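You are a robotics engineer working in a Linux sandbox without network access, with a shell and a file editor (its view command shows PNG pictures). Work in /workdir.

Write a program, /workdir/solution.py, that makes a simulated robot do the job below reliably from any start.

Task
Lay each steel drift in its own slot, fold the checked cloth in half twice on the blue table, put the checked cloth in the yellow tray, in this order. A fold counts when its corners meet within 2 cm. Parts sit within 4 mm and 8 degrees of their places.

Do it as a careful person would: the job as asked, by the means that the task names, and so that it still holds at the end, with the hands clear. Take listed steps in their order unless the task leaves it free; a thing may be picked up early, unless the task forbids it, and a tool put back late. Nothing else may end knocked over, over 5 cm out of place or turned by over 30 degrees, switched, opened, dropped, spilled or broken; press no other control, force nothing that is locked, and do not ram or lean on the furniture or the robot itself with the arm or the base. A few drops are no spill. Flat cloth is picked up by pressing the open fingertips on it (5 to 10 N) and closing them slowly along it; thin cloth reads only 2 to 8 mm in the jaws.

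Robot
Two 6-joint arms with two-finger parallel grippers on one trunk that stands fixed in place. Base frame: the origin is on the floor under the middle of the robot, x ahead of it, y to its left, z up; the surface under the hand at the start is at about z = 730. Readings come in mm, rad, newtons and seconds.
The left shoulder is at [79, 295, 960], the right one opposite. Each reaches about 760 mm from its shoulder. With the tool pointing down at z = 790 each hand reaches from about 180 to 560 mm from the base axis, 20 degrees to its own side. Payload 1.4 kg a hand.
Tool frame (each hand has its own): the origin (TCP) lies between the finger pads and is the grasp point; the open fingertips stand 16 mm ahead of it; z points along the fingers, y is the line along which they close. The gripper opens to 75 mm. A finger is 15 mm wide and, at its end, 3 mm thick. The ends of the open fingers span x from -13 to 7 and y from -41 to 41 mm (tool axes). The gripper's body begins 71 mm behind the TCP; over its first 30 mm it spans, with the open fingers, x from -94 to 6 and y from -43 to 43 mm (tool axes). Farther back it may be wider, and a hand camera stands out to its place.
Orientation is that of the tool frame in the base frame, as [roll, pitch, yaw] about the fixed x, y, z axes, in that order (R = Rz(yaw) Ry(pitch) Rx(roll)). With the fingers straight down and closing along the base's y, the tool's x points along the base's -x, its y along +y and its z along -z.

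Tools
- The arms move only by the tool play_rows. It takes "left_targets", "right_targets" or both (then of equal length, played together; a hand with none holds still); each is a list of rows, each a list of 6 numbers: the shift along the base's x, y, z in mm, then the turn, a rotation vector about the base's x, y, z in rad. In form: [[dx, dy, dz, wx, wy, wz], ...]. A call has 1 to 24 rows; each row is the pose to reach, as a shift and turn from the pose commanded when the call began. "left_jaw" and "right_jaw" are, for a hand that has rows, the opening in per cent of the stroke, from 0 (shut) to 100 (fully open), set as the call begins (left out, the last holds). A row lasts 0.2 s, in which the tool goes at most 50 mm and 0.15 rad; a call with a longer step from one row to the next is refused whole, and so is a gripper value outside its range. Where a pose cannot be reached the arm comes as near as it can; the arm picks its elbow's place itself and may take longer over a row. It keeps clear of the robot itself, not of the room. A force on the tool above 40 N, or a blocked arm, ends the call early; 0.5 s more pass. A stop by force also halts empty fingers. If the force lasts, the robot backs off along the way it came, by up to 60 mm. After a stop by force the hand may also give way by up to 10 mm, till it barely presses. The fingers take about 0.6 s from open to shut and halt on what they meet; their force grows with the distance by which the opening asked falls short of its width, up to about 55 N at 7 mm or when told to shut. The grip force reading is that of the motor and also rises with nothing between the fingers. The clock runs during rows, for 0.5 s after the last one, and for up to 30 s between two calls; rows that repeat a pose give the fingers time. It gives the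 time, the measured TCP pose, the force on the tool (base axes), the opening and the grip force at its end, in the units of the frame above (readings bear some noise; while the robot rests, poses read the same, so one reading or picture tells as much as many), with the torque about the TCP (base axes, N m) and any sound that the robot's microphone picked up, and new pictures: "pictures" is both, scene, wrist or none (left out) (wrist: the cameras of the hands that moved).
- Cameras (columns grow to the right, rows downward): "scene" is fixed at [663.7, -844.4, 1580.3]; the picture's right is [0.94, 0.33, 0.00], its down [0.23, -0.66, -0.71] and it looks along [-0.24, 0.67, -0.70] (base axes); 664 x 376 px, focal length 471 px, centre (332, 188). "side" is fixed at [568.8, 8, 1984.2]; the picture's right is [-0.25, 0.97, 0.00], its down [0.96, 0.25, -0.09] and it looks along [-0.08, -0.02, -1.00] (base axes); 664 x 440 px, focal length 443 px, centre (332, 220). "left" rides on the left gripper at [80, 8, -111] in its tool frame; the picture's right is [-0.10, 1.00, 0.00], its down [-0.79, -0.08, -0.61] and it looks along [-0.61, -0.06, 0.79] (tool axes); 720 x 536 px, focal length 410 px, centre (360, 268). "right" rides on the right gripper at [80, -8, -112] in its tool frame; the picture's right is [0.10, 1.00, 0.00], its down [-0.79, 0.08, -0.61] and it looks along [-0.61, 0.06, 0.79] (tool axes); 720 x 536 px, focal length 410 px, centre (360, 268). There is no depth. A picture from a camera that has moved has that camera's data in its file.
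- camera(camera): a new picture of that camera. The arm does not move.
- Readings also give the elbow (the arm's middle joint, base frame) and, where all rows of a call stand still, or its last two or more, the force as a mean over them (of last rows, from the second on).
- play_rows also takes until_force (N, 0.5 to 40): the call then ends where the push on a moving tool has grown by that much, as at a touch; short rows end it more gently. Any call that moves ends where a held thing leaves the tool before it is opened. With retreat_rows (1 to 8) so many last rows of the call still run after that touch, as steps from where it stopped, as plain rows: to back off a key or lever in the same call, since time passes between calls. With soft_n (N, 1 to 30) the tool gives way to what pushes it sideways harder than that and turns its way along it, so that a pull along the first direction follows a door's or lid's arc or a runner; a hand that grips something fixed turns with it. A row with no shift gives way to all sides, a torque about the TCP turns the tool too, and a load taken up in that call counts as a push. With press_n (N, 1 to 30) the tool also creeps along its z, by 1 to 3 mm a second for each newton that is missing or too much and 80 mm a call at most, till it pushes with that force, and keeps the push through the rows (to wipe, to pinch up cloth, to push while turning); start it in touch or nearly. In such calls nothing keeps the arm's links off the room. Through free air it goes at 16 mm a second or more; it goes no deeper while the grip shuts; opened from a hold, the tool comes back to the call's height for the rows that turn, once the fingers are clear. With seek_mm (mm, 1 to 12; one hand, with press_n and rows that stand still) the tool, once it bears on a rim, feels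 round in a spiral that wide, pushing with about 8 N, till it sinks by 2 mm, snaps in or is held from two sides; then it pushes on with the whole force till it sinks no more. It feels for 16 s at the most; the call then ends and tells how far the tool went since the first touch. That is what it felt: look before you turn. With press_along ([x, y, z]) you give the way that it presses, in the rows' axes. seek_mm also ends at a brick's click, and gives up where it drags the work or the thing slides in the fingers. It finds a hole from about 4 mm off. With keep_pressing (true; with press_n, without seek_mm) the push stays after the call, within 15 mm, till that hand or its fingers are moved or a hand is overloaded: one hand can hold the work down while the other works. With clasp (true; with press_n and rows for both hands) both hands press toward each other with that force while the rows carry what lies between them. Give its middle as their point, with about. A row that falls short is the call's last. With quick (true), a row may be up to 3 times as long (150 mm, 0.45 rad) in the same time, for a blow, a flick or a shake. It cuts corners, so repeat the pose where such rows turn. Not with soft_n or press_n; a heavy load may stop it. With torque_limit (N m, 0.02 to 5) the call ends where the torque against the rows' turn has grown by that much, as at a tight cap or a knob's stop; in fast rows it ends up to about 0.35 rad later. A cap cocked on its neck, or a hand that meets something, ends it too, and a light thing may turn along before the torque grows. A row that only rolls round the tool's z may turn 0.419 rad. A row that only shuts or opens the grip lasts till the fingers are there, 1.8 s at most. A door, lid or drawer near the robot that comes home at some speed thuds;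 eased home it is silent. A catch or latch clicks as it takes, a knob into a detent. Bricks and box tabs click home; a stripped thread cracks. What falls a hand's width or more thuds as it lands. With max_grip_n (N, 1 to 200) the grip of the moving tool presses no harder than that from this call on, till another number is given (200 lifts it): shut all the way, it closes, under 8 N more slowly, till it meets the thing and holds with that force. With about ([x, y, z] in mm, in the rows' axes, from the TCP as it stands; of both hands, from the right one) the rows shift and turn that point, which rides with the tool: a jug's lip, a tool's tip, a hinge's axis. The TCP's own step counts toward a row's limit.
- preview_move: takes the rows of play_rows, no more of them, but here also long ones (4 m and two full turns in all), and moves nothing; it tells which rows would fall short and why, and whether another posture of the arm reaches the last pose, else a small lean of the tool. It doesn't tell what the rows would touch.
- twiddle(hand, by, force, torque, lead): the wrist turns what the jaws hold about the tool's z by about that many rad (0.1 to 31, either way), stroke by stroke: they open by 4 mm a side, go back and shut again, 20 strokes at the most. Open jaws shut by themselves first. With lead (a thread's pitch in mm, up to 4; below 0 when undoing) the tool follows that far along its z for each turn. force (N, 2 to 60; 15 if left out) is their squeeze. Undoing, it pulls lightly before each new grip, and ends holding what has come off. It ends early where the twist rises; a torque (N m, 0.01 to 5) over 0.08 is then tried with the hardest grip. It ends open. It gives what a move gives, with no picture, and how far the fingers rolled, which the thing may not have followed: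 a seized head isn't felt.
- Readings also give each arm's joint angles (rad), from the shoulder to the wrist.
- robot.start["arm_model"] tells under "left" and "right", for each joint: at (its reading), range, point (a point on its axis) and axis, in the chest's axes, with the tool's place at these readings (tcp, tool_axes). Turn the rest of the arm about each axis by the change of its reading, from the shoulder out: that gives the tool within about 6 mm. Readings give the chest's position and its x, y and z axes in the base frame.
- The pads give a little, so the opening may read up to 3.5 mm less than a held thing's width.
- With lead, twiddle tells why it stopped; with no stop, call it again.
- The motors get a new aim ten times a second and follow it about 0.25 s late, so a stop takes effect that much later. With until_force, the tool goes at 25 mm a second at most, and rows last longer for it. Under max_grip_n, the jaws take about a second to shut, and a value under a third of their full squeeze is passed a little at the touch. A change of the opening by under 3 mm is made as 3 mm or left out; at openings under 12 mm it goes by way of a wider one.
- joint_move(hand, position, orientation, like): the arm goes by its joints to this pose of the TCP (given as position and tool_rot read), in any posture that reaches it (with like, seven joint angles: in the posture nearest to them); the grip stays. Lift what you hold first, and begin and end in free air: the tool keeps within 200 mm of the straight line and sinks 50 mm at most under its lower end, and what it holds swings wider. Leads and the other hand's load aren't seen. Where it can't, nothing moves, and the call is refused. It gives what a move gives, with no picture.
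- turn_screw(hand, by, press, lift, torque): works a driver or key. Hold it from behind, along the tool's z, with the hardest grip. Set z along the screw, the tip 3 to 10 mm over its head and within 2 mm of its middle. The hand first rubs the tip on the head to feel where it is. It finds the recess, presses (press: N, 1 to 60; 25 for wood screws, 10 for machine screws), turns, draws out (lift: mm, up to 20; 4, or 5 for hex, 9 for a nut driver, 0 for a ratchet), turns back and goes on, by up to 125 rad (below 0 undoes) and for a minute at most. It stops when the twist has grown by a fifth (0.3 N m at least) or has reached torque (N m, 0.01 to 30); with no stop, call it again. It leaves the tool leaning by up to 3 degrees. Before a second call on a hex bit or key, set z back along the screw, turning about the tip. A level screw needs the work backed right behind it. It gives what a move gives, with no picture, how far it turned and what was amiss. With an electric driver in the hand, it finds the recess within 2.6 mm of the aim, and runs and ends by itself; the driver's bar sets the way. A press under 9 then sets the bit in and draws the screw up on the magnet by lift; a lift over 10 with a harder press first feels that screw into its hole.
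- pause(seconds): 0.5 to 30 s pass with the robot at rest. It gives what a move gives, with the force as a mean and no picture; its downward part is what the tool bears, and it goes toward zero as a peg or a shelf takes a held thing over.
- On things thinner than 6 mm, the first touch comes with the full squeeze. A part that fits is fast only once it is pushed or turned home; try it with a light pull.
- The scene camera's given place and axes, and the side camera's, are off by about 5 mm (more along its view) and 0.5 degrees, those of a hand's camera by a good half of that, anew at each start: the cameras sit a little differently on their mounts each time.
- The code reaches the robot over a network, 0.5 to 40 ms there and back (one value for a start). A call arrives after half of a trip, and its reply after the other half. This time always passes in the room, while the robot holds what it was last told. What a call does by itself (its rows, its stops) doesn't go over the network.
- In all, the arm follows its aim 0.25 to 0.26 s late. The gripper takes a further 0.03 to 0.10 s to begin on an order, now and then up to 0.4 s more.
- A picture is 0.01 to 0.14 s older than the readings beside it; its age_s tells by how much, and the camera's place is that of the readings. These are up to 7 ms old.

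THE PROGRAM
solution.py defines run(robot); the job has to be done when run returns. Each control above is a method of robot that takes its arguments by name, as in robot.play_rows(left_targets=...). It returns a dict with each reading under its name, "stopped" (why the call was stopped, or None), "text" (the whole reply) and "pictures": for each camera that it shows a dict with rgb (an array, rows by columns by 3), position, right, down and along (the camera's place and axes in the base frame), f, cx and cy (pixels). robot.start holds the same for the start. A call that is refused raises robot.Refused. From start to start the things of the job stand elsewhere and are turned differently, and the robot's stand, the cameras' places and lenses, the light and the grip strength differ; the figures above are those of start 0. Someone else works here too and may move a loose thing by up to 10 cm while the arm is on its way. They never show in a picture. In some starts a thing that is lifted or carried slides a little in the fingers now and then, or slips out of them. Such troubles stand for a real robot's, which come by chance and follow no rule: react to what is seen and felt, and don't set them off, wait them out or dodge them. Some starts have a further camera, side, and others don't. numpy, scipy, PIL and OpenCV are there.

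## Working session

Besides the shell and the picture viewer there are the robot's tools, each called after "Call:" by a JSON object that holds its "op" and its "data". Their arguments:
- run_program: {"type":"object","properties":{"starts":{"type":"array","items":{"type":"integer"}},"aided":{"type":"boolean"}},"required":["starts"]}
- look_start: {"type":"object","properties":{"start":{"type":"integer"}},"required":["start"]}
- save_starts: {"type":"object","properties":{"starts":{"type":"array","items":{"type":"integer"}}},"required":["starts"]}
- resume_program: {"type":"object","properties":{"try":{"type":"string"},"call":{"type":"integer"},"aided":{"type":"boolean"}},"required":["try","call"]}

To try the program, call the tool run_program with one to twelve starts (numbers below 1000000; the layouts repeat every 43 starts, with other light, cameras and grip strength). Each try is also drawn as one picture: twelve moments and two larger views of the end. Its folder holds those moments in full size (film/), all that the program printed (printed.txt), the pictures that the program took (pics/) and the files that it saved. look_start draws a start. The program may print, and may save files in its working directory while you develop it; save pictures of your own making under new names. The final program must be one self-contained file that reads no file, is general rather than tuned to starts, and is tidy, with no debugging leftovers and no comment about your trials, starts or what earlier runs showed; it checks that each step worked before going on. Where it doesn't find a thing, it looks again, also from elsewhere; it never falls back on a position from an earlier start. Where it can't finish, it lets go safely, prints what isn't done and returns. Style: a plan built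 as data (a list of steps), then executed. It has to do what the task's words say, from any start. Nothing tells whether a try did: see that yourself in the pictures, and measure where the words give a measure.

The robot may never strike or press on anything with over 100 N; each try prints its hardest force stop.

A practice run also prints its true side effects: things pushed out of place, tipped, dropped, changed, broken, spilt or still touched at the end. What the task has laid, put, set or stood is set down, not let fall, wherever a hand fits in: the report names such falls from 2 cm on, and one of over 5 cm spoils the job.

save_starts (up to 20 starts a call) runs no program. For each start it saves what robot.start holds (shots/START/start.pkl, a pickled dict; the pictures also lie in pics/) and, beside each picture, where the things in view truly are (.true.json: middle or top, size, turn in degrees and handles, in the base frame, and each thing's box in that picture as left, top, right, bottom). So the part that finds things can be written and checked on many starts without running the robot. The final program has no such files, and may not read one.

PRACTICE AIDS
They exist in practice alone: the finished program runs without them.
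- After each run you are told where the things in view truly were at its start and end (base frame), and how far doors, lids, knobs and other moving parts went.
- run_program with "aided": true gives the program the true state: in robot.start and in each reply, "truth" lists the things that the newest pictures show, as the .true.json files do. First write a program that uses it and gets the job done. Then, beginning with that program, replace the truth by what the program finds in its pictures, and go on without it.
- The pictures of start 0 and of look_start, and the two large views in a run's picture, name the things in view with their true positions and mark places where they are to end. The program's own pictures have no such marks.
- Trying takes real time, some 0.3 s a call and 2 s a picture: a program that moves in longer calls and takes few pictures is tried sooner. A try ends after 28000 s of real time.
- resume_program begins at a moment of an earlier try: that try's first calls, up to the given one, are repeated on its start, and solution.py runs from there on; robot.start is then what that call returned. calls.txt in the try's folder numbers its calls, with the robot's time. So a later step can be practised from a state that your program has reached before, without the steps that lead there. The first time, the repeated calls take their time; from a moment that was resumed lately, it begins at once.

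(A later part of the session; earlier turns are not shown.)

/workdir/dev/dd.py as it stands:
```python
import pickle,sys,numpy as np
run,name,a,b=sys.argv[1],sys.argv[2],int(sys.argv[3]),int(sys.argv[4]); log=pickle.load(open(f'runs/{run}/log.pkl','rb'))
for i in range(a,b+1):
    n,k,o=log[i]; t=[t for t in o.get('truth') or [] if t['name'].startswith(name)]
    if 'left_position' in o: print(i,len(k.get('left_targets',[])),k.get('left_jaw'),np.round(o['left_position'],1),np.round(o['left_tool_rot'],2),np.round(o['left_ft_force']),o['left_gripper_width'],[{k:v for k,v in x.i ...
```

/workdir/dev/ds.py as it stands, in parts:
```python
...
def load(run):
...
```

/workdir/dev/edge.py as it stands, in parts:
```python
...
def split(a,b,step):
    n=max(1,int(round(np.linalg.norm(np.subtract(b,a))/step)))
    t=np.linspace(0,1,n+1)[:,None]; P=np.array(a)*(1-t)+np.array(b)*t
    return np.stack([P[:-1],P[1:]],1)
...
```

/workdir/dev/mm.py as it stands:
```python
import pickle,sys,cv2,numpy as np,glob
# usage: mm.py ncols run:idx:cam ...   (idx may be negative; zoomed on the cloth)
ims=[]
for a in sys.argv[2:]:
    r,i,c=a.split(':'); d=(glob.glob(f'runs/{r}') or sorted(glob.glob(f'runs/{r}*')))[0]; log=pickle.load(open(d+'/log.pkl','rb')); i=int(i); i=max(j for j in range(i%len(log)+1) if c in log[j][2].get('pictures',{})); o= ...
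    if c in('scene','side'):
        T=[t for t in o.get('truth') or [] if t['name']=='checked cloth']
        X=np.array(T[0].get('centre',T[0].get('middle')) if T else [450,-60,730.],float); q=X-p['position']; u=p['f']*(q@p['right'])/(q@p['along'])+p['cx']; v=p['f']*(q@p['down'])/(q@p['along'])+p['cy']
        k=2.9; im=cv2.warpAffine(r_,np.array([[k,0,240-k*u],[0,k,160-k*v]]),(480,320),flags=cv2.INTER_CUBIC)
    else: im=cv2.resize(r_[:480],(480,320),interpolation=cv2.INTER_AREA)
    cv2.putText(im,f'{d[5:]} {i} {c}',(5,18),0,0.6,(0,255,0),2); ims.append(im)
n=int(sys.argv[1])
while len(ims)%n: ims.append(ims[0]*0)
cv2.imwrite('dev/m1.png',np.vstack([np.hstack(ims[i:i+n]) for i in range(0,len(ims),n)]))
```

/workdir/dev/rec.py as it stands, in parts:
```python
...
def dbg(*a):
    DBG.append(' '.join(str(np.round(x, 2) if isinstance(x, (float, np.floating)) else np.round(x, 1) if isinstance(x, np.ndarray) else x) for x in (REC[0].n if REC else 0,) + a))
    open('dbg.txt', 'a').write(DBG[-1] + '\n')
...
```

```bash
cd /workdir; for s in 2 19 23 34 26 17 32 12; do echo == $s; awk '/ step 3/{f=1} / step 4/{f=0} f' runs/101_start$s/dbg.txt | grep -E ' t | T |bottom' | cut -c1-150; done
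```

```text
== 2
211 T scoop 51 48 jaws 4.3 6.5 behind 0.0 0.0
211 t lifted 668,-75,1 418,-143,64 420,-143,57 667,-79,0 jaws 4.3 6.5
212 t high 537,-122,1 360,-161,155 361,-161,149 536,-126,0 jaws 4.3 6.5
213 bottom [  5.4 -13.9] -0.08 118.76
214 t spread 537,-123,1 437,-142,86 438,-142,79 535,-126,0 jaws 4.3 6.5
215 bottom [-0.7 -0. ] -0.04 114.21
218 t landed 538,-129,1 488,-129,22 489,-129,16 537,-133,0 jaws 4.3 6.5
219 bottom [ 7.5 -8.7] -0.09 115.53
219 T dragged 8.3
222 bottom [-1.4 -1. ] 0.0 110.24
225 t landed 541,-134,4 491,-135,23 492,-135,16 539,-138,0 jaws 4.3 6.5
226 bottom [ 7.1 -4. ] -0.06 110.61
226 T dragged 7.33
229 bottom [ 0.2 -1.4] 0.04 115.05
232 t landed 532,-137,8 495,-139,24 496,-139,17 531,-140,0 jaws 4.3 6.5
233 bottom [-7.2 -2.6] -0.07 113.94
235 t pinned 531,-138,5 499,-137,17 500,-137,11 530,-139,0 jaws 4.3 6.8
237 t opened 520,-142,1 537,-137,6 524,-143,13 518,-144,0 jaws 66.6 65.5
241 T fold2 2,1,1 19,7,2 9,2,5 XY 20 ALL 20 top 25
== 19
273 T scoop 50 51 jaws 3.6 4.8 behind 0.0 0.0
273 t lifted 596,-20,1 360,-91,65 361,-93,58 597,-18,0 jaws 3.6 4.8
274 t high 506,-68,1 337,-101,154 338,-103,148 506,-66,0 jaws 3.6 4.8
275 bottom [ -0.3 -25.6] -0.11 120.01
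276 t spread 508,-67,1 403,-91,85 403,-93,78 509,-66,0 jaws 3.6 4.8
277 bottom [-2.4  0.9] 0.03 117.39
280 t landed 524,-67,1 457,-80,21 458,-83,14 525,-66,0 jaws 3.6 4.8
281 bottom [15.4 -4.1] 0.03 116.35
281 T dragged 15.32
284 bottom [-4.6  3.4] 0.01 114.59
287 t landed 522,-63,2 470,-79,20 471,-82,14 523,-62,0 jaws 3.6 4.8
288 bottom [-1.4  1.4] 0.06 114.24
290 t pinned 525,-64,1 471,-79,11 472,-81,4 526,-62,0 jaws 3.6 4.8
292 t opened 520,-63,2 467,-80,12 467,-83,6 522,-62,0 jaws 66.0 65.7
296 T fold2 -1,-1,1 15,1,11 -3,-8,7 XY 20 ALL 20 top 27
== 23
205 T scoop 52 47 jaws 3.8 6.7 behind 0.0 0.0
205 t lifted 604,-89,2 368,-198,63 369,-197,56 604,-95,0 jaws 3.8 6.7
206 t high 499,-133,2 332,-212,156 333,-211,149 499,-139,0 jaws 3.8 6.7
207 bottom [-7.5 16.9] 0.06 113.91
208 t spread 499,-133,2 402,-177,86 403,-177,79 498,-139,0 jaws 3.8 6.7
209 bottom [0.8 2. ] -0.02 115.54
211 t landed 497,-134,2 452,-152,21 453,-152,15 496,-140,0 jaws 3.8 6.7
212 bottom [-1.1 -3.5] 0.01 114.51
214 t pinned 496,-135,2 455,-152,11 456,-151,6 495,-140,0 jaws 3.8 6.7
216 t opened 485,-140,3 485,-143,17 478,-146,21 484,-146,0 jaws 66.1 66.4
220 T fold2 1,6,2 6,6,4 1,3,6 XY 8 ALL 9 top 24
== 34
298 T scoop 50 46 jaws 3.8 5.4 behind 0.0 0.0
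298 t lifted 597,4,1 356,-99,62 356,-100,56 596,0,0 jaws 3.8 5.4
299 t high 508,-34,1 335,-110,154 336,-111,148 507,-38,0 jaws 3.8 5.4
300 bottom [-0.7  3. ] 0.03 117.03
301 t spread 508,-34,1 414,-78,84 414,-79,77 506,-39,0 jaws 3.8 5.4
302 bottom [-0.7 -0.5] -0.01 116.07
305 t landed 503,-39,2 464,-58,20 465,-59,13 501,-43,0 jaws 3.5 5.4
306 bottom [-1.5 -2.5] -0.07 111.65
308 t pinned 505,-37,2 469,-56,13 470,-57,7 503,-42,0 jaws 3.5 5.7
310 t opened 496,-40,3 500,-46,15 493,-51,11 495,-45,0 jaws 65.6 65.9
314 T fold2 2,4,1 9,0,9 0,-7,5 XY 11 ALL 12 top 27
== 26
210 T scoop 51 50 jaws 3.8 4.5 behind 0.0 0.0
210 t lifted 594,-77,2 368,-148,65 369,-150,57 604,-68,0 jaws 3.8 4.5
211 t high 496,-118,2 342,-160,158 343,-162,150 506,-110,0 jaws 3.8 4.5
212 bottom [-6.2 -6. ] -0.02 126.38
213 t spread 496,-118,2 406,-139,87 406,-141,79 507,-109,0 jaws 3.8 4.5
214 bottom [-2.  -4.5] -0.03 115.2
217 t landed 499,-117,2 457,-127,22 458,-128,14 509,-108,0 jaws 3.8 4.2
218 bottom [ 0.9 -1. ] 0.03 112.03
220 t pinned 502,-117,2 458,-125,13 459,-127,4 513,-107,0 jaws 3.8 4.2
222 t opened 496,-116,2 455,-111,42 454,-128,4 507,-106,0 jaws 66.2 65.9
226 T fold2 -11,-10,2 12,0,15 -8,-12,6 XY 25 ALL 28 top 23
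== 17
239 T scoop 51 49 jaws 3.6 6.7 behind 0.0 0.0
239 t lifted 601,2,1 355,-90,65 354,-89,56 600,-1,0 jaws 3.6 6.7
240 t high 498,-37,1 324,-105,157 323,-104,147 497,-41,0 jaws 3.6 6.7
241 bottom [-0.6  4. ] 0.02 112.09
242 t spread 498,-37,1 398,-76,87 397,-75,77 497,-40,0 jaws 3.6 6.7
243 bottom [0.3 0.5] -0.0 115.11
246 t landed 491,-42,5 451,-58,19 450,-57,11 490,-45,0 jaws 3.6 6.7
247 bottom [-4.3 -2.2] -0.05 110.83
249 t pinned 490,-40,4 455,-56,11 455,-55,6 489,-43,0 jaws 3.6 7.0
251 t opened 482,-45,1 486,-48,14 475,-53,21 481,-47,0 jaws 66.2 65.8
255 T fold2 1,2,1 8,-1,8 2,-5,8 XY 8 ALL 11 top 30
== 32
270 T scoop 52 49 jaws 4.1 5.2 behind 0.0 0.0
270 t lifted 656,-95,2 423,-197,66 424,-198,59 657,-97,0 jaws 4.1 5.2
271 t high 531,-160,2 366,-214,154 367,-215,148 531,-162,0 jaws 4.1 5.2
272 bottom [-6.9  1.4] -0.01 114.39
273 t spread 532,-160,2 434,-192,87 435,-193,80 532,-162,0 jaws 4.1 5.2
274 bottom [0.3 1. ] -0.05 113.27
277 t landed 537,-157,2 482,-173,24 484,-174,18 537,-159,0 jaws 4.1 5.2
278 bottom [3.8 0.2] 0.04 116.91
280 t pinned 545,-155,2 483,-173,13 485,-173,6 546,-156,0 jaws 4.1 5.2
282 t opened 543,-153,2 480,-173,13 481,-173,5 544,-155,0 jaws 65.9 66.2
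286 T fold2 -2,2,2 11,7,10 -15,-7,6 XY 29 ALL 29 top 27
== 12
258 T scoop 52 47 jaws 3.9 4.8 behind 0.0 0.0
258 t lifted 657,-44,2 422,-139,64 423,-140,58 658,-46,0 jaws 3.9 4.8
259 t high 534,-99,2 369,-159,153 370,-161,147 535,-101,0 jaws 3.9 4.8
260 bottom [-4.9  1.4] 0.01 116.71
261 t spread 535,-98,2 442,-132,85 443,-133,78 536,-101,0 jaws 3.9 4.8
262 bottom [-0.7 -0.5] -0.04 112.58
265 t landed 522,-104,5 487,-114,21 488,-116,15 523,-106,0 jaws 3.9 4.8
266 bottom [-9.5 -1.8] -0.06 114.08
268 t pinned 524,-101,8 492,-112,15 493,-114,10 525,-103,0 jaws 3.9 4.8
270 t opened 522,-101,2 533,-95,18 505,-112,23 523,-103,0 jaws 66.3 65.4
274 T fold2 0,2,2 16,7,0 9,0,6 XY 17 ALL 17 top 24
```

```bash
cd /workdir; python3 dev/dd.py 101_start19 medium 118 126 | cut -c1-220;  python3 dev/dd.py 101_start19 medium 174 194 | cut -c1-220; python3 dev/mm.py 2 101_start19:183:left 101_start19:194:left 101_start19:175:left 101_start19:75:left; cat src/50_board.py
```

```text
118 12 100.0 [230.8 185.8 832.9] [-3.12  0.01 -1.78] [ 1. -0.  0.] 75.0 [{'centre': [237.0, 210.0, 738.0], 'yaw': 81.0, 'tilt': 0, 'foot_top_z': [730.0, 746.0]}] 
119 1 None [230.3 185.8 832.7] [-3.12  0.01 -1.78] [ 0.  1. -1.] 75.0 [{'centre': [237.0, 210.0, 738.0], 'yaw': 81.0, 'tilt': 0, 'foot_top_z': [730.0, 746.0]}] 
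120 4 53.333333333333336 [231.2 200.8 767.2] [-3.13  0.23 -1.78] [-0.  0.  0.] 39.9 [{'centre': [237.0, 210.0, 738.0], 'yaw': 81.0, 'tilt': 0, 'foot_top_z': [730.0, 746.0]}] 
121 2 None [232.  200.3 767.9] [-3.14  0.24 -1.77] [-0.  1.  0.] 39.9 [{'centre': [237.0, 210.0, 738.0], 'yaw': 81.0, 'tilt': 0, 'foot_top_z': [730.0, 746.0]}] 
122 2 None [236.8 198.3 771.6] [-3.13  0.23 -1.77] [ 0.  0. -1.] 39.9 [{'centre': [237.0, 210.0, 738.0], 'yaw': 81.0, 'tilt': 0, 'foot_top_z': [730.0, 746.0]}] 
123 4 None [232.3 199.9 751.7] [-3.13  0.24 -1.78] [ 0. -1.  0.] 39.9 [{'centre': [237.0, 210.0, 738.0], 'yaw': 81.0, 'tilt': 0, 'foot_top_z': [730.0, 746.0]}] 
124 5 None [232.  200.  748.1] [-3.13  0.24 -1.78] [-1.  0.  2.] 39.9 [{'centre': [237.0, 210.0, 738.0], 'yaw': 81.0, 'tilt': 0, 'foot_top_z': [730.0, 746.0]}] 
125 5 0.0 [232.9 199.2 748.2] [-3.13  0.24 -1.77] [-1.  1.  4.] 17.1 [{'centre': [237.0, 210.0, 738.0], 'yaw': 81.0, 'tilt': 0, 'foot_top_z': [730.0, 746.0]}] 
126 1 None [232.9 198.8 748.1] [-3.13  0.24 -1.77] [-1.  0.  5.] 17.1 [{'centre': [237.0, 210.0, 738.0], 'yaw': 81.0, 'tilt': 0, 'foot_top_z': [730.0, 746.0]}] 
174 12 100.0 [231.  195.9 833.6] [-3.12 -0.08 -1.79] [ 1.  1. -1.] 75.0 [{'centre': [237.0, 210.0, 738.0], 'yaw': 81.0, 'tilt': 0, 'foot_top_z': [730.0, 746.0]}] 
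175 1 None [231.  195.7 833.1] [-3.12 -0.08 -1.79] [ 0.  1. -0.] 75.0 [{'centre': [237.0, 210.0, 738.0], 'yaw': 81.0, 'tilt': 0, 'foot_top_z': [730.0, 746.0]}] 
176 5 53.333333333333336 [233.8 199.5 767.7] [-3.13  0.23 -1.77] [-1.  0.  1.] 39.9 [{'centre': [251.0, 237.0, 738.0], 'yaw': 81.0, 'tilt': 0, 'foot_top_z': [730.0, 746.0]}] 
177 2 None [234.6 198.2 769.3] [-3.13  0.24 -1.78] [ 1.  1. -1.] 39.9 [{'centre': [251.0, 237.0, 738.0], 'yaw': 81.0, 'tilt': 0, 'foot_top_z': [730.0, 746.0]}] 
178 3 None [231.8 200.8 750.7] [-3.14  0.24 -1.77] [-1. -1.  1.] 39.9 [{'centre': [251.0, 237.0, 738.0], 'yaw': 81.0, 'tilt': 0, 'foot_top_z': [730.0, 746.0]}] 
179 5 None [233.5 200.1 747.9] [-3.13  0.24 -1.77] [-0.  0.  3.] 39.9 [{'centre': [251.0, 237.0, 738.0], 'yaw': 81.0, 'tilt': 0, 'foot_top_z': [730.0, 746.0]}] 
180 5 0.0 [234.8 199.4 747.9] [-3.13  0.24 -1.77] [ 1. -1.  1.] 17.1 [{'centre': [243.0, 239.0, 738.0], 'yaw': 81.0, 'tilt': 0, 'foot_top_z': [730.0, 746.0]}] 
181 4 None [236.4 199.1 789.9] [-3.12  0.23 -1.78] [ 0. -0. -3.] 17.1 [{'centre': [245.0, 238.0, 779.0], 'yaw': 81.0, 'tilt': 1, 'foot_top_z': [771.0, 787.0]}] 
182 20 None [526.  339.1 793. ] [3.1  0.36 3.1 ] [-2. -1. -1.] 17.1 [{'centre': [563.0, 338.0, 786.0], 'yaw': 1.0, 'tilt': 7, 'foot_top_z': [771.0, 802.0]}] 
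183 1 None [526.  339.1 793.1] [3.1  0.36 3.1 ] [-2. -2. -1.] 17.1 [{'centre': [563.0, 338.0, 786.0], 'yaw': 1.0, 'tilt': 7, 'foot_top_z': [771.0, 802.0]}] 
184 1 None [526.1 339.1 793.1] [3.1  0.36 3.1 ] [-1. -0. -2.] 17.1 [{'centre': [563.0, 338.0, 786.0], 'yaw': 0.0, 'tilt': 7, 'foot_top_z': [771.0, 802.0]}] 
185 1 None [526.1 339.2 793.1] [3.1  0.36 3.1 ] [-1.  0. -2.] 17.1 [{'centre': [563.0, 338.0, 786.0], 'yaw': 0.0, 'tilt': 7, 'foot_top_z': [771.0, 802.0]}] 
186 6 None [526.3 338.6 770.8] [3.11 0.36 3.1 ] [-0. -1. -0.] 17.1 [{'centre': [563.0, 338.0, 764.0], 'yaw': 0.0, 'tilt': 7, 'foot_top_z': [749.0, 780.0]}] 
187 4 None [523.2 338.4 767.3] [3.11 0.36 3.1 ] [-1.  1.  1.] 17.1 [{'centre': [560.0, 338.0, 761.0], 'yaw': 0.0, 'tilt': 6, 'foot_top_z': [746.0, 776.0]}] 
188 4 None [515.6 339.1 765.7] [3.11 0.34 3.1 ] [4. 0. 3.] 17.1 [{'centre': [553.0, 338.0, 758.0], 'yaw': 0.0, 'tilt': 4, 'foot_top_z': [746.0, 771.0]}] 
189 4 None [515.1 338.9 765.6] [3.11 0.34 3.1 ] [4. 1. 1.] 17.1 [{'centre': [553.0, 338.0, 758.0], 'yaw': 0.0, 'tilt': 4, 'foot_top_z': [746.0, 771.0]}] 
190 2 None [516.4 339.1 766.4] [3.11 0.35 3.1 ] [-0. -1. -1.] 17.1 [{'centre': [553.0, 338.0, 758.0], 'yaw': 0.0, 'tilt': 4, 'foot_top_z': [746.0, 771.0]}] 
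191 4 40.0 [517.2 338.8 767.1] [3.11 0.35 3.1 ] [-1.  0.  1.] 30.0 [{'centre': [553.0, 338.0, 757.0], 'yaw': 0.0, 'tilt': 3, 'foot_top_z': [746.0, 768.0]}] 
192 4 None [517.7 337.1 801.9] [3.11 0.34 3.09] [ 2.  1. -1.] 30.0 [{'centre': [553.0, 338.0, 757.0], 'yaw': 0.0, 'tilt': 3, 'foot_top_z': [746.0, 768.0]}] 
193 3 100.0 [497.  337.  841.1] [3.11 0.12 3.1 ] [-4. -1.  0.] 75.0 [{'centre': [553.0, 338.0, 757.0], 'yaw': 0.0, 'tilt': 3, 'foot_top_z': [746.0, 768.0]}] 
194 1 None [497.1 337.  841.3] [3.11 0.12 3.1 ] [-3.  0. -1.] 75.0 [{'centre': [553.0, 338.0, 757.0], 'yaw': 0.0, 'tilt': 3, 'foot_top_z': [746.0, 768.0]}] 


# ---------------------------------------------------------------- finding the board and the drifts

Drift = namedtuple("Drift", "name length pin slot")
DRIFTS = [Drift("tiny", 62, 2.5, -96), Drift("stubby", 84, 3.3, -48), Drift("short", 106, 4.1, 0),
          Drift("medium", 128, 5.1, 48), Drift("long", 150, 5.7, 96)]
HEX_CORNER, HEX_FLAT, PIN_LENGTH = 9.24, 8.0, 24.2
SLOT_FLOOR, SLOT_DEPTH = TABLE + 16.0, 8.0
BOARD_SIZE = np.array([168.0, 227.0])


def brackets():
    """The edges and the solid blocks of the brackets that form the slots, in the board's frame."""
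    edges, blocks = [], []
    for drift in DRIFTS:
        end = drift.length / 2 + 1.4
        plan = np.array([(18, -14), (end + 4, -14), (end + 4, 14), (18, 14),
                         (18, 10), (end, 10), (end, -10), (18, -10)])
        for side in (-1, 1):
            low, high = (np.c_[plan * [side, 1] + [0, drift.slot], np.full(8, z)] for z in (0, SLOT_DEPTH))
            for k in range(8):
                edges += [*pieces(low[k - 1], low[k], 14), *pieces(high[k - 1], high[k], 14), [low[k], high[k]]]
            blocks += [np.vstack([low[k], high[k]]) for k in ([0, 1, 6, 7], [1, 2, 5, 6], [2, 3, 4, 5])]
    return np.array(edges), np.array(blocks)


BRACKET_EDGES, BRACKET_BLOCKS = brackets()


def spot_board(table, scene):
    """The board's rough pose: where a fixed picture best matches the pattern of its brackets."""
    light = sample(scene.log.mean(2), scene.project(PLAN_VIEW + np.float32([0, 0, SLOT_FLOOR + 6 - TABLE])))
    light = light - blur(light, 4)
    best = (0.0, None)
    for yaw in np.radians(np.arange(-180, 180, 3)):
        pattern = np.zeros((141, 141), np.float32)
        for block in flat_pose([0, 0, 0], yaw)(BRACKET_BLOCKS):
            fill(pattern, block[:, 1::-1] / CELL + 70)
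        match = cv2.matchTemplate(light, blur(pattern, 1) - blur(pattern, 4), cv2.TM_CCOEFF_NORMED)
        _, score, _, cell = cv2.minMaxLoc(match * table.top[70:-70, 70:-70])
        if score > best[0]:
            best = (score, flat_pose(at(point_of(np.add(cell, 70)), SLOT_FLOOR), yaw))
    return best


def fit_board(view, board, sigma, hidden=None):
    """Shift and turn the camera till the brackets fit. Returns its pose, the covariance and the contrast."""
    edges, blocks = board(BRACKET_EDGES), board(BRACKET_BLOCKS)

    def outline(x):
        seen = view.seen_from(view.pose.moved(x))
        solid = view.blank()
        for block in seen.project(blocks):
            fill(solid, block)
        segments = seen.project(edges)
        inner, outer = (sample(solid.astype(np.float32), segments.mean(1) + side * normals(segments))
                        for side in (1.8, -1.8))
        use = (abs(inner - outer) > 0.95) & seen.shows(edges, hidden).all(1)
        use &= norm(segments[:, 1] - segments[:, 0]) > 4
        return edges[use], (inner - outer)[use]

    step, covariance, _, found = fit_edges(view, outline, lambda x, e: view.seen_from(view.pose.moved(x)).project(e),
                                           sigma)
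    return view.pose.moved(step), covariance, found.mean() if len(found) > 25 else 0.0


def drift_corners(drift):
    """Rings of six corners along the drift; its x axis points to the pin."""
    half, turn = drift.length / 2, np.arange(6) * np.pi / 3
    rings = [(-half, 0.75), (3 - half, 1), (half - PIN_LENGTH - 6, 1), (half - PIN_LENGTH, 0.65)]
    return np.array([np.c_[np.full(6, x), HEX_CORNER * scale * np.cos(turn), HEX_CORNER * scale * np.sin(turn)]
                     for x, scale in rings])


def drift_edges(drift, eye):
    """The edges of a drift that show from the point eye, given in its own frame."""
    rings, half = drift_corners(drift), drift.length / 2
    outward = np.cross(np.roll(rings[:-1], -1, 1) - rings[:-1], rings[1:] - rings[:-1])
    front = np.vstack([[eye[0] < -half] * 6, ((eye - rings[:-1]) * outward).sum(2) > 0,
                       [eye[0] > half - PIN_LENGTH] * 6])
    edges = [[rings[i, k], rings[i, (k + 1) % 6]] for i in range(4) for k in range(6) if front[i:i + 2, k].any()]
    for i in range(3):
        for k in range(6):
            if front[i + 1, k] or front[i + 1, k - 1]:
                edges += list(pieces(rings[i, k], rings[i + 1, k], 14))
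    turn = np.arctan2(eye[2], eye[1]) + np.arange(-2, 7) * np.pi / 4
    tip = np.c_[np.full(9, half), drift.pin * np.cos(turn), drift.pin * np.sin(turn)]
    for k in (0, 4):
        edges += list(pieces(tip[k] - [PIN_LENGTH - 3, 0, 0], tip[k], 11))
    return np.array(edges + [tip[k:k + 2] for k in range(8 if eye[0] > half else 4)])


def cover(view, drift, pose, mask):
    """Paint a drift's outline into a mask of this picture."""
    rings = drift_corners(drift)
    return fill(mask, view.project(pose(np.vstack([*rings, rings[3] + [PIN_LENGTH, 0, 0]]))))


Sighting = namedtuple("Sighting", "drift pose contrast evidence")


def fit_drift(view, drift, pose, sigma, search=1.0, above=0.0):
    """Fit a drift near this pose, by its edges above a height; sigma is for shifts and turns along its own axes."""
    def placed(x):
        return pose * Pose(x[:3], rot(x[3:]))

    def outline(x):
        edges = drift_edges(drift, placed(x).inv()(view.pose.p))
        edges = edges[(view.shows(placed(x)(edges)) & (placed(x)(edges)[..., 2] > above)).all(1)]
        return edges, np.zeros(len(edges))

    step, _, edges, found = fit_edges(view, outline, lambda x, e: view.project(placed(x)(e)), sigma, search=search)
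    if len(edges) < 10:
        return Sighting(drift, pose, 0.0, 0.0)
    along, half = edges[..., 0].mean(1), drift.length / 2
    parts = [along < 3.5 - half, (along > 3.5 - half) & (along < half - 31), abs(along - half + 27) < 4,
             along > half - 22]
    contrast = np.mean([found[part].mean() for part in parts if part.sum() > 2] or [0.0])
    return Sighting(drift, placed(step), contrast, norm(edges[:, 1] - edges[:, 0]) @ (found - 0.35))


def spot_bars(views, allowed, z):
    """Places in the plan view where these pictures show long parallel edges, as (pose, length), best first."""
    points = PLAN_VIEW + np.float32([0, 0, z - TABLE])
    flow, count = np.zeros(allowed.shape, np.complex64), np.zeros(allowed.shape, np.float32)
    for view in views:
        ray = points - view.pose.p
        shown = view.shows(points) & (-ray[..., 2] > 0.55 * norm(ray)) & allowed
        shown = cv2.erode(shown.astype(np.uint8), disk(1)) * (ray[..., 2] / norm(ray)) ** 4
        down, right = np.gradient(view.log - blur(view.log, 2.5), axis=(0, 1))
        uu, uv, vv = (sample(blur((a * b).mean(2), 1.2), view.project(points))
                      for a, b in ((right, right), (right, down), (down, down)))
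        u, v = np.moveaxis(np.add(*(np.gradient(view.project(points), axis=k) * 1j ** k for k in (0, 1))), 2, 0)
        slope = 2 * (uu * u * u + 2 * uv * u * v + vv * v * v) / (abs(u) ** 2 + abs(v) ** 2 + 1e-9)
        flow += shown * slope / (abs(slope) + 0.018 ** 2)
        count += shown
    if not count.any():
        return
    cells = np.argwhere(count)[:, ::-1]
    middle, size = (cells.min(0) + cells.max(0)) / 2, int(norm(np.ptp(cells, axis=0))) + 2
    flow /= np.maximum(count, 1e-6)
    cost = np.where(count, 0.2, 0.05)
    for _ in range(20):
        best = (8.0, None, None)
        for yaw in np.radians(np.arange(0, 180, 5)):
            turn = rot(UP * -yaw)[:2, :2]
            back = np.c_[turn, middle - turn @ [size / 2, size / 2]]
            gain = cv2.warpAffine((-(flow * np.exp(-2j * yaw)).real - cost).astype(np.float32), back, (size, size),
                                  flags=cv2.WARP_INVERSE_MAP | cv2.INTER_LINEAR)
            for drift in DRIFTS:
                _, score, _, cell = cv2.minMaxLoc(cv2.boxFilter(gain, -1, (9, int(drift.length / CELL) | 1),
                                                                normalize=False))
                if score > best[0]:
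                    best = (score, flat_pose(at(point_of(back @ [*cell, 1]), z), yaw), drift.length)
        if best[1] is None:
            return
        yield best[1:]
        taken = (abs(best[1].inv()(points)[..., :2]) < [best[2] / 2 + 12, 22]).all(2)
        flow[taken], cost[taken] = 0, 0.6


def identify(view, bar, length, drifts):
    """The drift, and its way round, that fits this bar best; None if none fits."""
    loose = [0.3, 0.01, 0.003] if bar.p[2] < TABLE + HEX_FLAT + 2 else [3, 0.2, 0.08]
    tries = [fit_drift(view, drift, bar * flat_pose([0, 0, 0], turn),
                       [7 + abs(drift.length - length) / 4, 3.5, *loose, 0.04])
             for drift in drifts if abs(drift.length - length) < 50 for turn in (0, np.pi)]
    seen = max(tries, key=lambda sighting: sighting.evidence, default=None)
    return seen if seen and seen.contrast > 0.46 and seen.evidence > 0.55 * seen.drift.length else None


def resting_poses(drift):
    """How a drift can lie at its slot: flat, with its butt up on a bracket, or with its pin up on one."""
    half, poses = drift.length / 2, []
    for pivot, slope, shift in ((0, 0, 0), (half - 30, 7 / (drift.length - 30), -3),
                                (-half, -drift.pin / drift.length, 3)):
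        pivot = np.array([pivot, 0, -HEX_FLAT])
        poses.append(Pose(pivot + [shift, 0, 0], rot([0, slope, 0])) * Pose(-pivot, np.eye(3)))
    return poses
```

View /workdir/dev/m1.png

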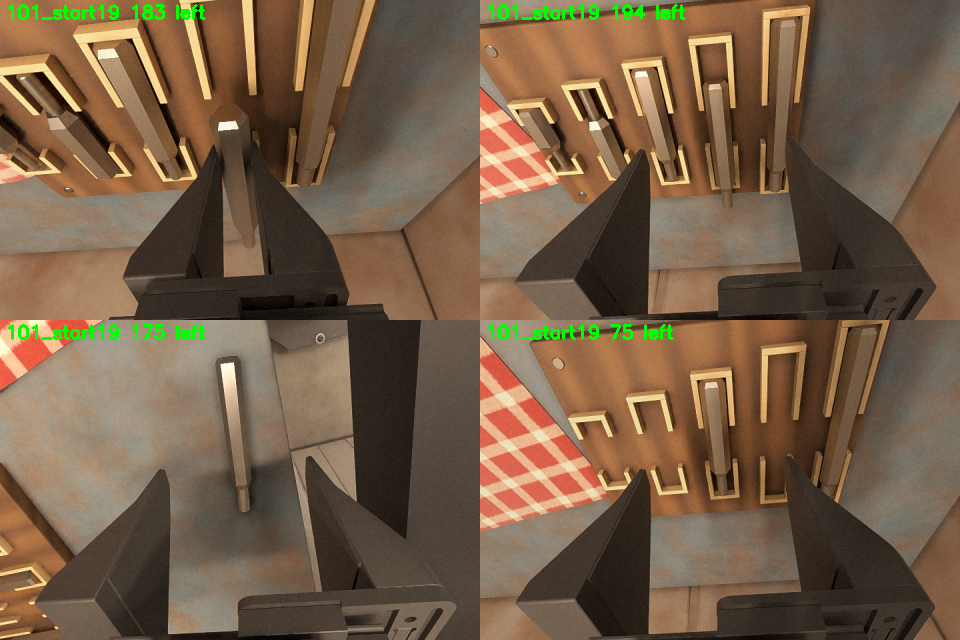

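```bash
cd /workdir; cat > dev/t80.py <<'E'
import glob,sys,re,numpy as np
for d in sorted(sum([glob.glob(f'runs/{r}_start*') for r in sys.argv[1:]],[])):
    try: L=open(d+'/dbg.txt').read().splitlines()
    except: continue
    i=[k for k,l in enumerate(L) if ' step 3' in l]
    if not i: continue
    L=L[i[0]:]
    g=lambda t:[l.split(t)[1].strip() for l in L if t in l]
    def cs(t,n=-1):
        v=g(t)
        return np.array([[int(x) for x in p.split(',')] for p in v[n].split()[:4]]) if v else None
    pin,op,li=cs(' t pinned'),cs(' t opened'),cs(' t lifted',0)
    if pin is None: continue
    print(d[5:],g('T scoop')[-1][:19],'lift',li[1,2],li[2,2],'| op',op[1]-op[3],op[2]-op[3],'|',' || '.join(x[:-7] for x in g('T fold2')[:1]+g('T end')))
E
python3 dev/t80.py 100 101; grep -h seated runs/09[0-9]_*/dbg.txt runs/10*/dbg.txt | awk '{print int($4*50)/50}' | sort -n | uniq -c | tr '\n' ';'; echo;  grep -h ' ins ' runs/09[0-9]_*/dbg.txt runs/10*/dbg.txt | awk '{print int($4*25)/25}' | sort -n | uniq -c | tr '\n' ';'
```

```text
100_start15 54 49 jaws 3.6 6.2  lift 64 57 | op [-1 14 19] [-10  11  23] | 2,3,1 8,17,11 3,13,9 XY 18 ALL 21 || -2,2,1 -12,11,6 -10,6,6 XY 16 ALL 17
100_start19 50 50 jaws 3.9 6.9  lift 65 58 | op [-4  4 21] [-27  -6  25] | 2,3,1 3,7,16 -3,3,21 XY 7 ALL 21 || -1,-1,2 -40,-27,23 -66,16,-11 XY 67 ALL 68
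100_start2 51 49 jaws 4.0 4.7  lift 63 54 | op [-73 -29  16] [-66 -25   4] | 4,5,2 3,-2,2 -25,-16,19 XY 35 ALL 39 || -2,4,1 2,4,2 22,-43,0 XY 52 ALL 52
100_start23 53 46 jaws 4.1 6.4  lift 64 58 | op [-2  1 16] [-26  -3  32] | -1,2,2 -1,3,16 -6,1,21 XY 6 ALL 21 || -1,0,2 -2,5,7 1,1,7 XY 5 ALL 8
100_start28 53 47 jaws 3.8 7.0  lift 63 55 | op [-4 -3 20] [-16 -10  24] | 0,6,1 5,1,10 0,-2,11 XY 8 ALL 12 || -5,2,1 -1,3,5 1,2,6 XY 6 ALL 7
100_start34 51 44 jaws 3.5 6.2  lift 63 57 | op [ 9  3 13] [-5 -3 23] | 1,4,1 10,2,8 3,-2,16 XY 10 ALL 16 || -1,3,1 6,3,5 7,0,6 XY 8 ALL 9
100_start35 51 45 jaws 3.8 5.8  lift 65 59 | op [ 7  6 14] [ 1  1 11] | 1,4,2 10,6,8 3,1,7 XY 11 ALL 14 || -3,2,1 -4,7,4 -2,4,5 XY 8 ALL 9
100_start8 50 49 jaws 3.8 4.8  lift 63 55 | op [-4 13 21] [-10   4  23] | -5,-5,1 0,12,19 -5,3,14 XY 17 ALL 25 || 0,0,2 -8,13,14 0,0,5 XY 15 ALL 20
101_start12 52 47 jaws 3.9 4.8  lift 64 58 | op [10  8 18] [-18  -9  23] | 0,2,2 16,7,0 9,0,6 XY 17 ALL 17 || -2,1,1 2,11,3 4,4,6 XY 11 ALL 11
101_start17 51 49 jaws 3.6 6.7  lift 65 56 | op [ 5 -1 14] [-6 -6 21] | 1,2,1 8,-1,8 2,-5,8 XY 8 ALL 11 || -1,2,1 3,3,5 5,-1,5 XY 6 ALL 7
101_start19 50 51 jaws 3.6 4.8  lift 65 58 | op [-55 -18  12] [-55 -21   6] | -1,-1,1 15,1,11 -3,-8,7 XY 20 ALL 20 || 1,2,2 2,13,8 7,-4,4 XY 17 ALL 18
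101_start2 51 48 jaws 4.3 6.5  lift 64 57 | op [19  7  6] [ 6  1 13] | 2,1,1 19,7,2 9,2,5 XY 20 ALL 20 || -2,3,1 -5,13,3 -3,6,4 XY 13 ALL 14
101_start23 52 47 jaws 3.8 6.7  lift 63 56 | op [ 1  3 17] [-6  0 21] | 1,6,2 6,6,4 1,3,6 XY 8 ALL 9 || -4,2,1 -1,5,4 0,2,6 XY 5 ALL 6
101_start26 51 50 jaws 3.8 4.5  lift 65 57 | op [-52  -5  42] [-53 -22   4] | -11,-10,2 12,0,15 -8,-12,6 XY 25 ALL 28 || 6,-15,1 7,13,13 11,-6,6 XY 28 ALL 30
101_start32 52 49 jaws 4.1 5.2  lift 66 59 | op [-64 -18  13] [-63 -18   5] | -2,2,2 11,7,10 -15,-7,6 XY 29 ALL 29 || -1,2,1 0,10,6 0,-6,5 XY 16 ALL 16
101_start34 50 46 jaws 3.8 5.4  lift 62 56 | op [ 5 -1 15] [-2 -6 11] | 2,4,1 9,0,9 0,-7,5 XY 11 ALL 12 || -3,4,1 2,6,6 5,-1,6 XY 9 ALL 10
      2 0.46;      1 0.5;      2 0.52;      1 0.54;      7 0.56;      2 0.58;      1 0.6;      7 0.64;     29 0.66;     43 0.68;     64 0.7;     88 0.72;     76 0.74;     37 0.76;     18 0.78;
      1 0.28;      4 0.32;      1 0.36;      2 0.4;      1 0.44;      1 0.48;      8 0.52;     34 0.56;     48 0.6;     66 0.64;     36 0.68;      2 0.72;
```

```bash
cd /workdir; cat dev/zz.py | head -30; python3 dev/mm.py 3 101_start26:210:right 101_start26:218:right 101_start32:270:right 101_start23:205:right 101_start23:212:right 101_start17:239:right; nproc
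```

```text
import pickle,cv2,numpy as np,sys,glob
# usage: zz.py ncols run:idx:cam ...  (zoom on the fingertips)
ims=[]
for a in sys.argv[2:]:
    r,i,c=a.split(':'); d=(glob.glob(f'runs/{r}') or sorted(glob.glob(f'runs/{r}*')))[0]; log=pickle.load(open(d+'/log.pkl','rb')); i=int(i)
    while c not in log[i][2].get('pictures',{}): i-=1
    im=cv2.resize(log[i][2]['pictures'][c]['rgb'][60:345,170:550,::-1],(380,285),interpolation=cv2.INTER_CUBIC)
    cv2.putText(im,f'{r} {i}',(5,18),0,0.6,(0,255,0),2); ims.append(im)
n=int(sys.argv[1])
while len(ims)%n: ims.append(ims[0]*0)
cv2.imwrite('dev/m1.png',np.vstack([np.hstack(ims[i:i+n]) for i in range(0,len(ims),n)]))
2
```

View /workdir/dev/m1.png

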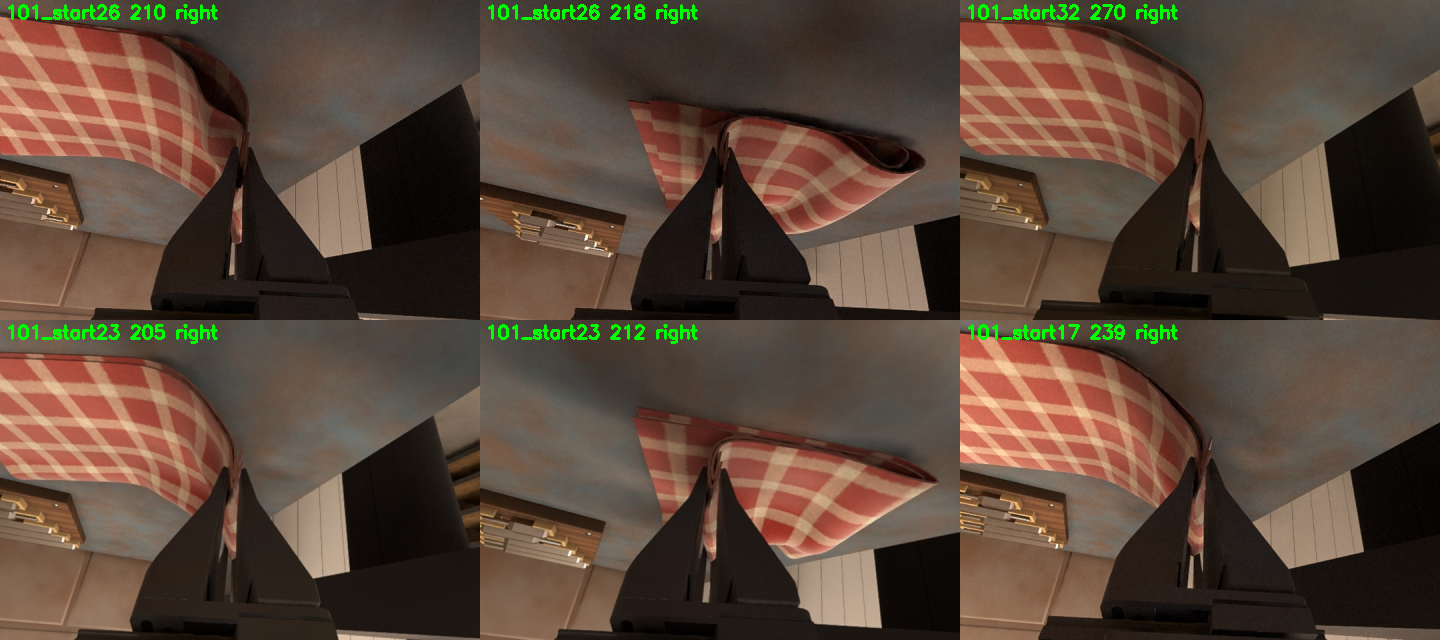

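```bash
cd /workdir; cat > dev/t81.py <<'E'
import glob,sys,re,numpy as np,pickle
for d in sorted(sum([glob.glob(f'runs/{r}_start*') for r in sys.argv[1:]],[])):
    L=open(d+'/dbg.txt').read().splitlines()
    n=[int(l.split()[0]) for l in L if 'T scoop' in l][-1]
    log=pickle.load(open(d+'/log.pkl','rb'))
    f1=[l.split('fold1')[1] for l in L if 'T fold1' in l][-1]
    print(d[5:],f1,[ (log[i][2]['left_gripper_width'],log[i][2]['right_gripper_width']) for i in range(n-4,n+1)], np.round(log[n-5][2]['right_ft_force']), np.round(log[n-4][2]['right_ft_force']))
E
python3 dev/t81.py 100 101; ls dev/e4*.py; cat dev/e41.py; ls dev/e3*.py; cat dev/e30.py
```

```text
100_start15  L 1,3,1 R 5,2,4 top 7 [(3.8, 6.4), (3.8, 6.2), (3.8, 6.2), (3.8, 6.2), (3.6, 6.2)] [-2. -1. 15.] [ 0. -1. 11.]
100_start19  L 2,5,3 R 4,1,6 top 10 [(4.2, 7.2), (3.9, 6.9), (3.9, 6.9), (3.9, 6.9), (3.9, 6.9)] [-3. -1. 14.] [-1. -0. 13.]
100_start2  L 4,6,3 R 11,-1,8 top 9 [(6.8, 8.3), (4.3, 7.9), (4.3, 7.9), (4.3, 4.7), (4.0, 4.7)] [-2. -2. 16.] [ 1.  0. 13.]
100_start23  L -1,0,2 R 4,1,5 top 7 [(6.4, 6.4), (4.6, 6.4), (4.6, 6.4), (4.6, 6.4), (4.1, 6.4)] [-1. -2. 13.] [ 0.  0. 10.]
100_start28  L 1,7,3 R 4,1,5 top 11 [(6.7, 7.0), (3.8, 7.0), (3.8, 7.0), (3.8, 7.0), (3.8, 7.0)] [-2. -1. 14.] [ 0. -0. 11.]
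100_start34  L 1,5,2 R 4,1,6 top 8 [(3.8, 6.5), (3.5, 6.2), (3.5, 6.2), (3.5, 6.2), (3.5, 6.2)] [-2. -2. 16.] [ 1.  1. 12.]
100_start35  L 1,5,2 R 4,2,7 top 9 [(6.4, 5.8), (4.5, 5.8), (4.5, 5.8), (4.5, 5.8), (3.8, 5.8)] [-2. -0. 14.] [ 1. -1. 12.]
100_start8  L 2,6,2 R 3,2,4 top 10 [(7.7, 6.1), (4.2, 4.8), (4.2, 4.8), (4.2, 4.8), (3.8, 4.8)] [-1. -1. 15.] [ 0. -0. 13.]
101_start12  L 0,5,1 R 4,4,8 top 9 [(7.2, 6.3), (3.9, 4.8), (3.9, 4.8), (3.9, 4.8), (3.9, 4.8)] [-1. -1. 14.] [-0. -0. 12.]
101_start17  L 1,3,1 R 3,2,5 top 7 [(3.6, 7.2), (3.6, 6.7), (3.6, 6.7), (3.6, 6.7), (3.6, 6.7)] [-2. -2. 12.] [ 1.  1. 11.]
101_start19  L 2,4,2 R 3,1,4 top 10 [(4.5, 6.9), (4.2, 6.0), (4.2, 6.0), (4.2, 6.0), (3.6, 4.8)] [-0. -2. 16.] [-0. -2. 12.]
101_start2  L 2,8,2 R 5,1,5 top 11 [(7.2, 7.6), (4.3, 6.8), (4.3, 6.8), (4.3, 6.8), (4.3, 6.5)] [-3. -2. 13.] [-0.  0. 12.]
101_start23  L 2,7,3 R 4,2,5 top 11 [(4.1, 7.0), (3.8, 6.7), (3.8, 6.7), (3.8, 6.7), (3.8, 6.7)] [-1. -1. 14.] [-0. -0. 11.]
101_start26  L 0,5,2 R 2,2,5 top 8 [(6.4, 8.0), (4.5, 7.4), (4.5, 7.4), (4.5, 7.4), (3.8, 4.5)] [-2. -1. 16.] [ 1.  0. 14.]
101_start32  L 1,4,1 R 4,0,5 top 8 [(4.2, 5.5), (4.1, 5.3), (4.1, 5.3), (4.1, 5.3), (4.1, 5.2)] [-0. -2. 13.] [ 0.  0. 11.]
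101_start34  L 1,4,1 R 3,3,6 top 8 [(5.1, 5.7), (4.6, 5.4), (4.6, 5.4), (4.3, 5.4), (3.8, 5.4)] [-2. -3. 16.] [ 2. -1. 14.]
dev/e4.py
dev/e40.py
dev/e41.py
def go(R):
    run = which(R, '098_start*'); rig, C = resume(R, run, 'step3')
    for a in rig.arms: a.take(R.start); a.aim = a.read
    C.second_fold()
    print(*[l for l in DBG if ' T ' in l or ' t ' in l or 'bottom' in l], sep='\n')
dev/e3.py
dev/e30.py
dev/e31.py
dev/e32.py
dev/e33.py
dev/e34.py
dev/e35.py
dev/e36.py
dev/e37.py
dev/e38.py
dev/e39.py
VAR = [dict(h1=12, W1=40, back=0, soft=1, rl2=0.7), dict(h1=12, W1=40, back=1, soft=0, rl2=0.7), dict(h1=22, W1=60, back=0, soft=0, rl2=0.35)]
def go(R):
    rig = Rig(R); calibrate(rig); dbg('board', np.array([600., 300, 746]), 0.0); dump_rig(rig, 'rig2.pkl')
    k = ticket('s'); X.update(VAR[k % len(VAR)]); print('variant', k % len(VAR))
    cloth_job(rig, Laundry(rig, None), 0, 2)
```

```bash
cd /workdir; cat > dev/t82.py <<'E'
import glob,sys,re,numpy as np,pickle
for d in sorted(glob.glob('runs/0[6-9][0-9]_start*')+glob.glob('runs/1*_start*')):
    try: L=open(d+'/dbg.txt').read().splitlines()
    except: continue
    log=None
    for l in L:
        w=l.split()
        if len(w)>4 and ((w[1]=='seated' and float(w[3])<0.64) or (w[1]=='ins' and float(w[3])<0.5)):
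            log=log or pickle.load(open(d+'/log.pkl','rb')); o=log[int(w[0])][2]
            t=[t for t in o.get('truth') or [] if t['name'].startswith(w[2])]
            b=[x for x in L if ' board ' in x][0].split('board')[1][:14]
            print(d[5:],l[:60],b,[(x['centre'],x['yaw'],x['tilt']) for x in t])
E
python3 dev/t82.py | cut -c1-170
```

```text
069_start0 130 seated long 0.63 0.63 [-1.7  0.1 -0. ]  [583.  237.3  [([579.0, 336.0, 754.0], -180.0, 0)]
089_start33 134 seated long 0.62 0.63 [-1.5 -0.4 -0. ]  [633.1 338.2  [([629.0, 436.0, 754.0], 0.0, 0)]
098_start8 104 ins stubby 0.42 True [-1.9  0.6 -1.7  4.5  2.   0.1]  [638.8 291.8  [([631.0, 244.0, 778.0], 0.0, 10)]
098_start8 136 seated tiny 0.57 0.67 [2.7 1.4 0. ]  [638.8 291.8  [([634.0, 195.0, 755.0], 0.0, 3)]
098_start8 168 seated tiny 0.56 0.67 [-2.5  2.  -0. ]  [638.8 291.8  [([646.0, 195.0, 756.0], -1.0, 4)]
098_start8 170 seated tiny 0.58 0.58 [-3.1  2.4  0. ]  [638.8 291.8  [([646.0, 195.0, 756.0], -1.0, 4)]
098_start8 182 ins tiny 0.48 True [ 1.6 -0.4  1.  -0.6  2.3 -0.3]  [638.8 291.8  [([666.0, 198.0, 799.0], 0.0, 19)]
098_start8 191 seated tiny 0.47 0.67 [-3.6  1.3 -0. ]  [638.8 291.8  [([661.0, 195.0, 762.0], -1.0, 15)]
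098_start8 193 seated tiny 0.46 0.63 [-3.6  2.2 -0. ]  [638.8 291.8  [([661.0, 195.0, 762.0], -1.0, 15)]
098_start8 237 seated tiny 0.53 0.68 [-3.6  1.6 -0. ]  [638.8 291.8  [([640.0, 196.0, 756.0], 3.0, 3)]
098_start8 239 seated tiny 0.53 0.64 [-3.9  2.5 -0. ]  [638.8 291.8  [([640.0, 196.0, 756.0], 3.0, 3)]
098_start8 274 seated tiny 0.54 0.68 [-3.7  1.1 -0. ]  [638.8 291.8  [([642.0, 196.0, 756.0], 4.0, 3)]
098_start8 276 seated tiny 0.57 0.61 [-3.9  1.7 -0. ]  [638.8 291.8  [([642.0, 196.0, 756.0], 4.0, 3)]
098_start8 311 seated tiny 0.59 0.68 [5.7 0.6 0. ]  [638.8 291.8  [([637.0, 195.0, 755.0], 1.0, 3)]
098_start8 313 seated tiny 0.56 0.68 [-3.1  1.5 -0. ]  [638.8 291.8  [([637.0, 195.0, 755.0], 1.0, 3)]
100_start15 43 ins long 0.39 True [ 1.3 -0.2 -0.5 -0.5 -1.  -0.2]  [640.4 187.7  [([631.0, 282.0, 784.0], 180.0, 6)]
100_start15 44 ins long 0.34 True [-6.5  2.6 -2.4 17.8  2.   1.5]  [640.4 187.7  [([631.0, 282.0, 784.0], 180.0, 6)]
100_start15 45 ins long 0.35 True [-7.8  2.5 -1.7 16.9  4.1  1.2]  [640.4 187.7  [([631.0, 282.0, 784.0], 180.0, 6)]
100_start8 108 ins stubby 0.43 True [ 0.  -0.4  0.5 -2.2  1.3 -1. ]  [638.7 291.7  [([626.0, 242.0, 782.0], 0.0, 10)]
100_start8 138 seated tiny 0.61 0.67 [3.6 0.7 0. ]  [638.7 291.7  [([634.0, 195.0, 755.0], 0.0, 3)]
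100_start8 140 seated tiny 0.57 0.66 [3.4 1.4 0. ]  [638.7 291.7  [([634.0, 195.0, 755.0], 0.0, 3)]
101_start17 92 seated short 0.58 0.71 [ 1.5 -0.5  0. ]  [544.6 251.9  [([536.0, 289.0, 756.0], -1.0, 3)]
101_start17 94 seated short 0.5 0.66 [-2.1  0.1  0. ]  [544.6 251.9  [([536.0, 289.0, 756.0], -1.0, 3)]
101_start19 183 ins medium 0.32 True [-2.3  0.5  1.9  1.7  0.4  0. ]  [531.7 287.9  [([563.0, 338.0, 786.0], 1.0, 7)]
101_start19 184 ins medium 0.32 True [-1.8  0.4  2.1  1.5 -0.2  0. ]  [531.7 287.9  [([563.0, 338.0, 786.0], 0.0, 7)]
101_start19 185 ins medium 0.3 True [-3.   0.6  0.1  3.5  2.7  0.4]  [531.7 287.9  [([563.0, 338.0, 786.0], 0.0, 7)]
101_start19 194 seated medium 0.59 0.61 [-1.   0.3  0. ]  [531.7 287.9  [([553.0, 338.0, 757.0], 0.0, 3)]
101_start34 207 ins medium 0.45 True [ 1.2 -0.4 -1.9 -5.2 -2.2 -1. ]  [533.8 334.8  [([541.0, 386.0, 775.0], 180.0, 60)]
```

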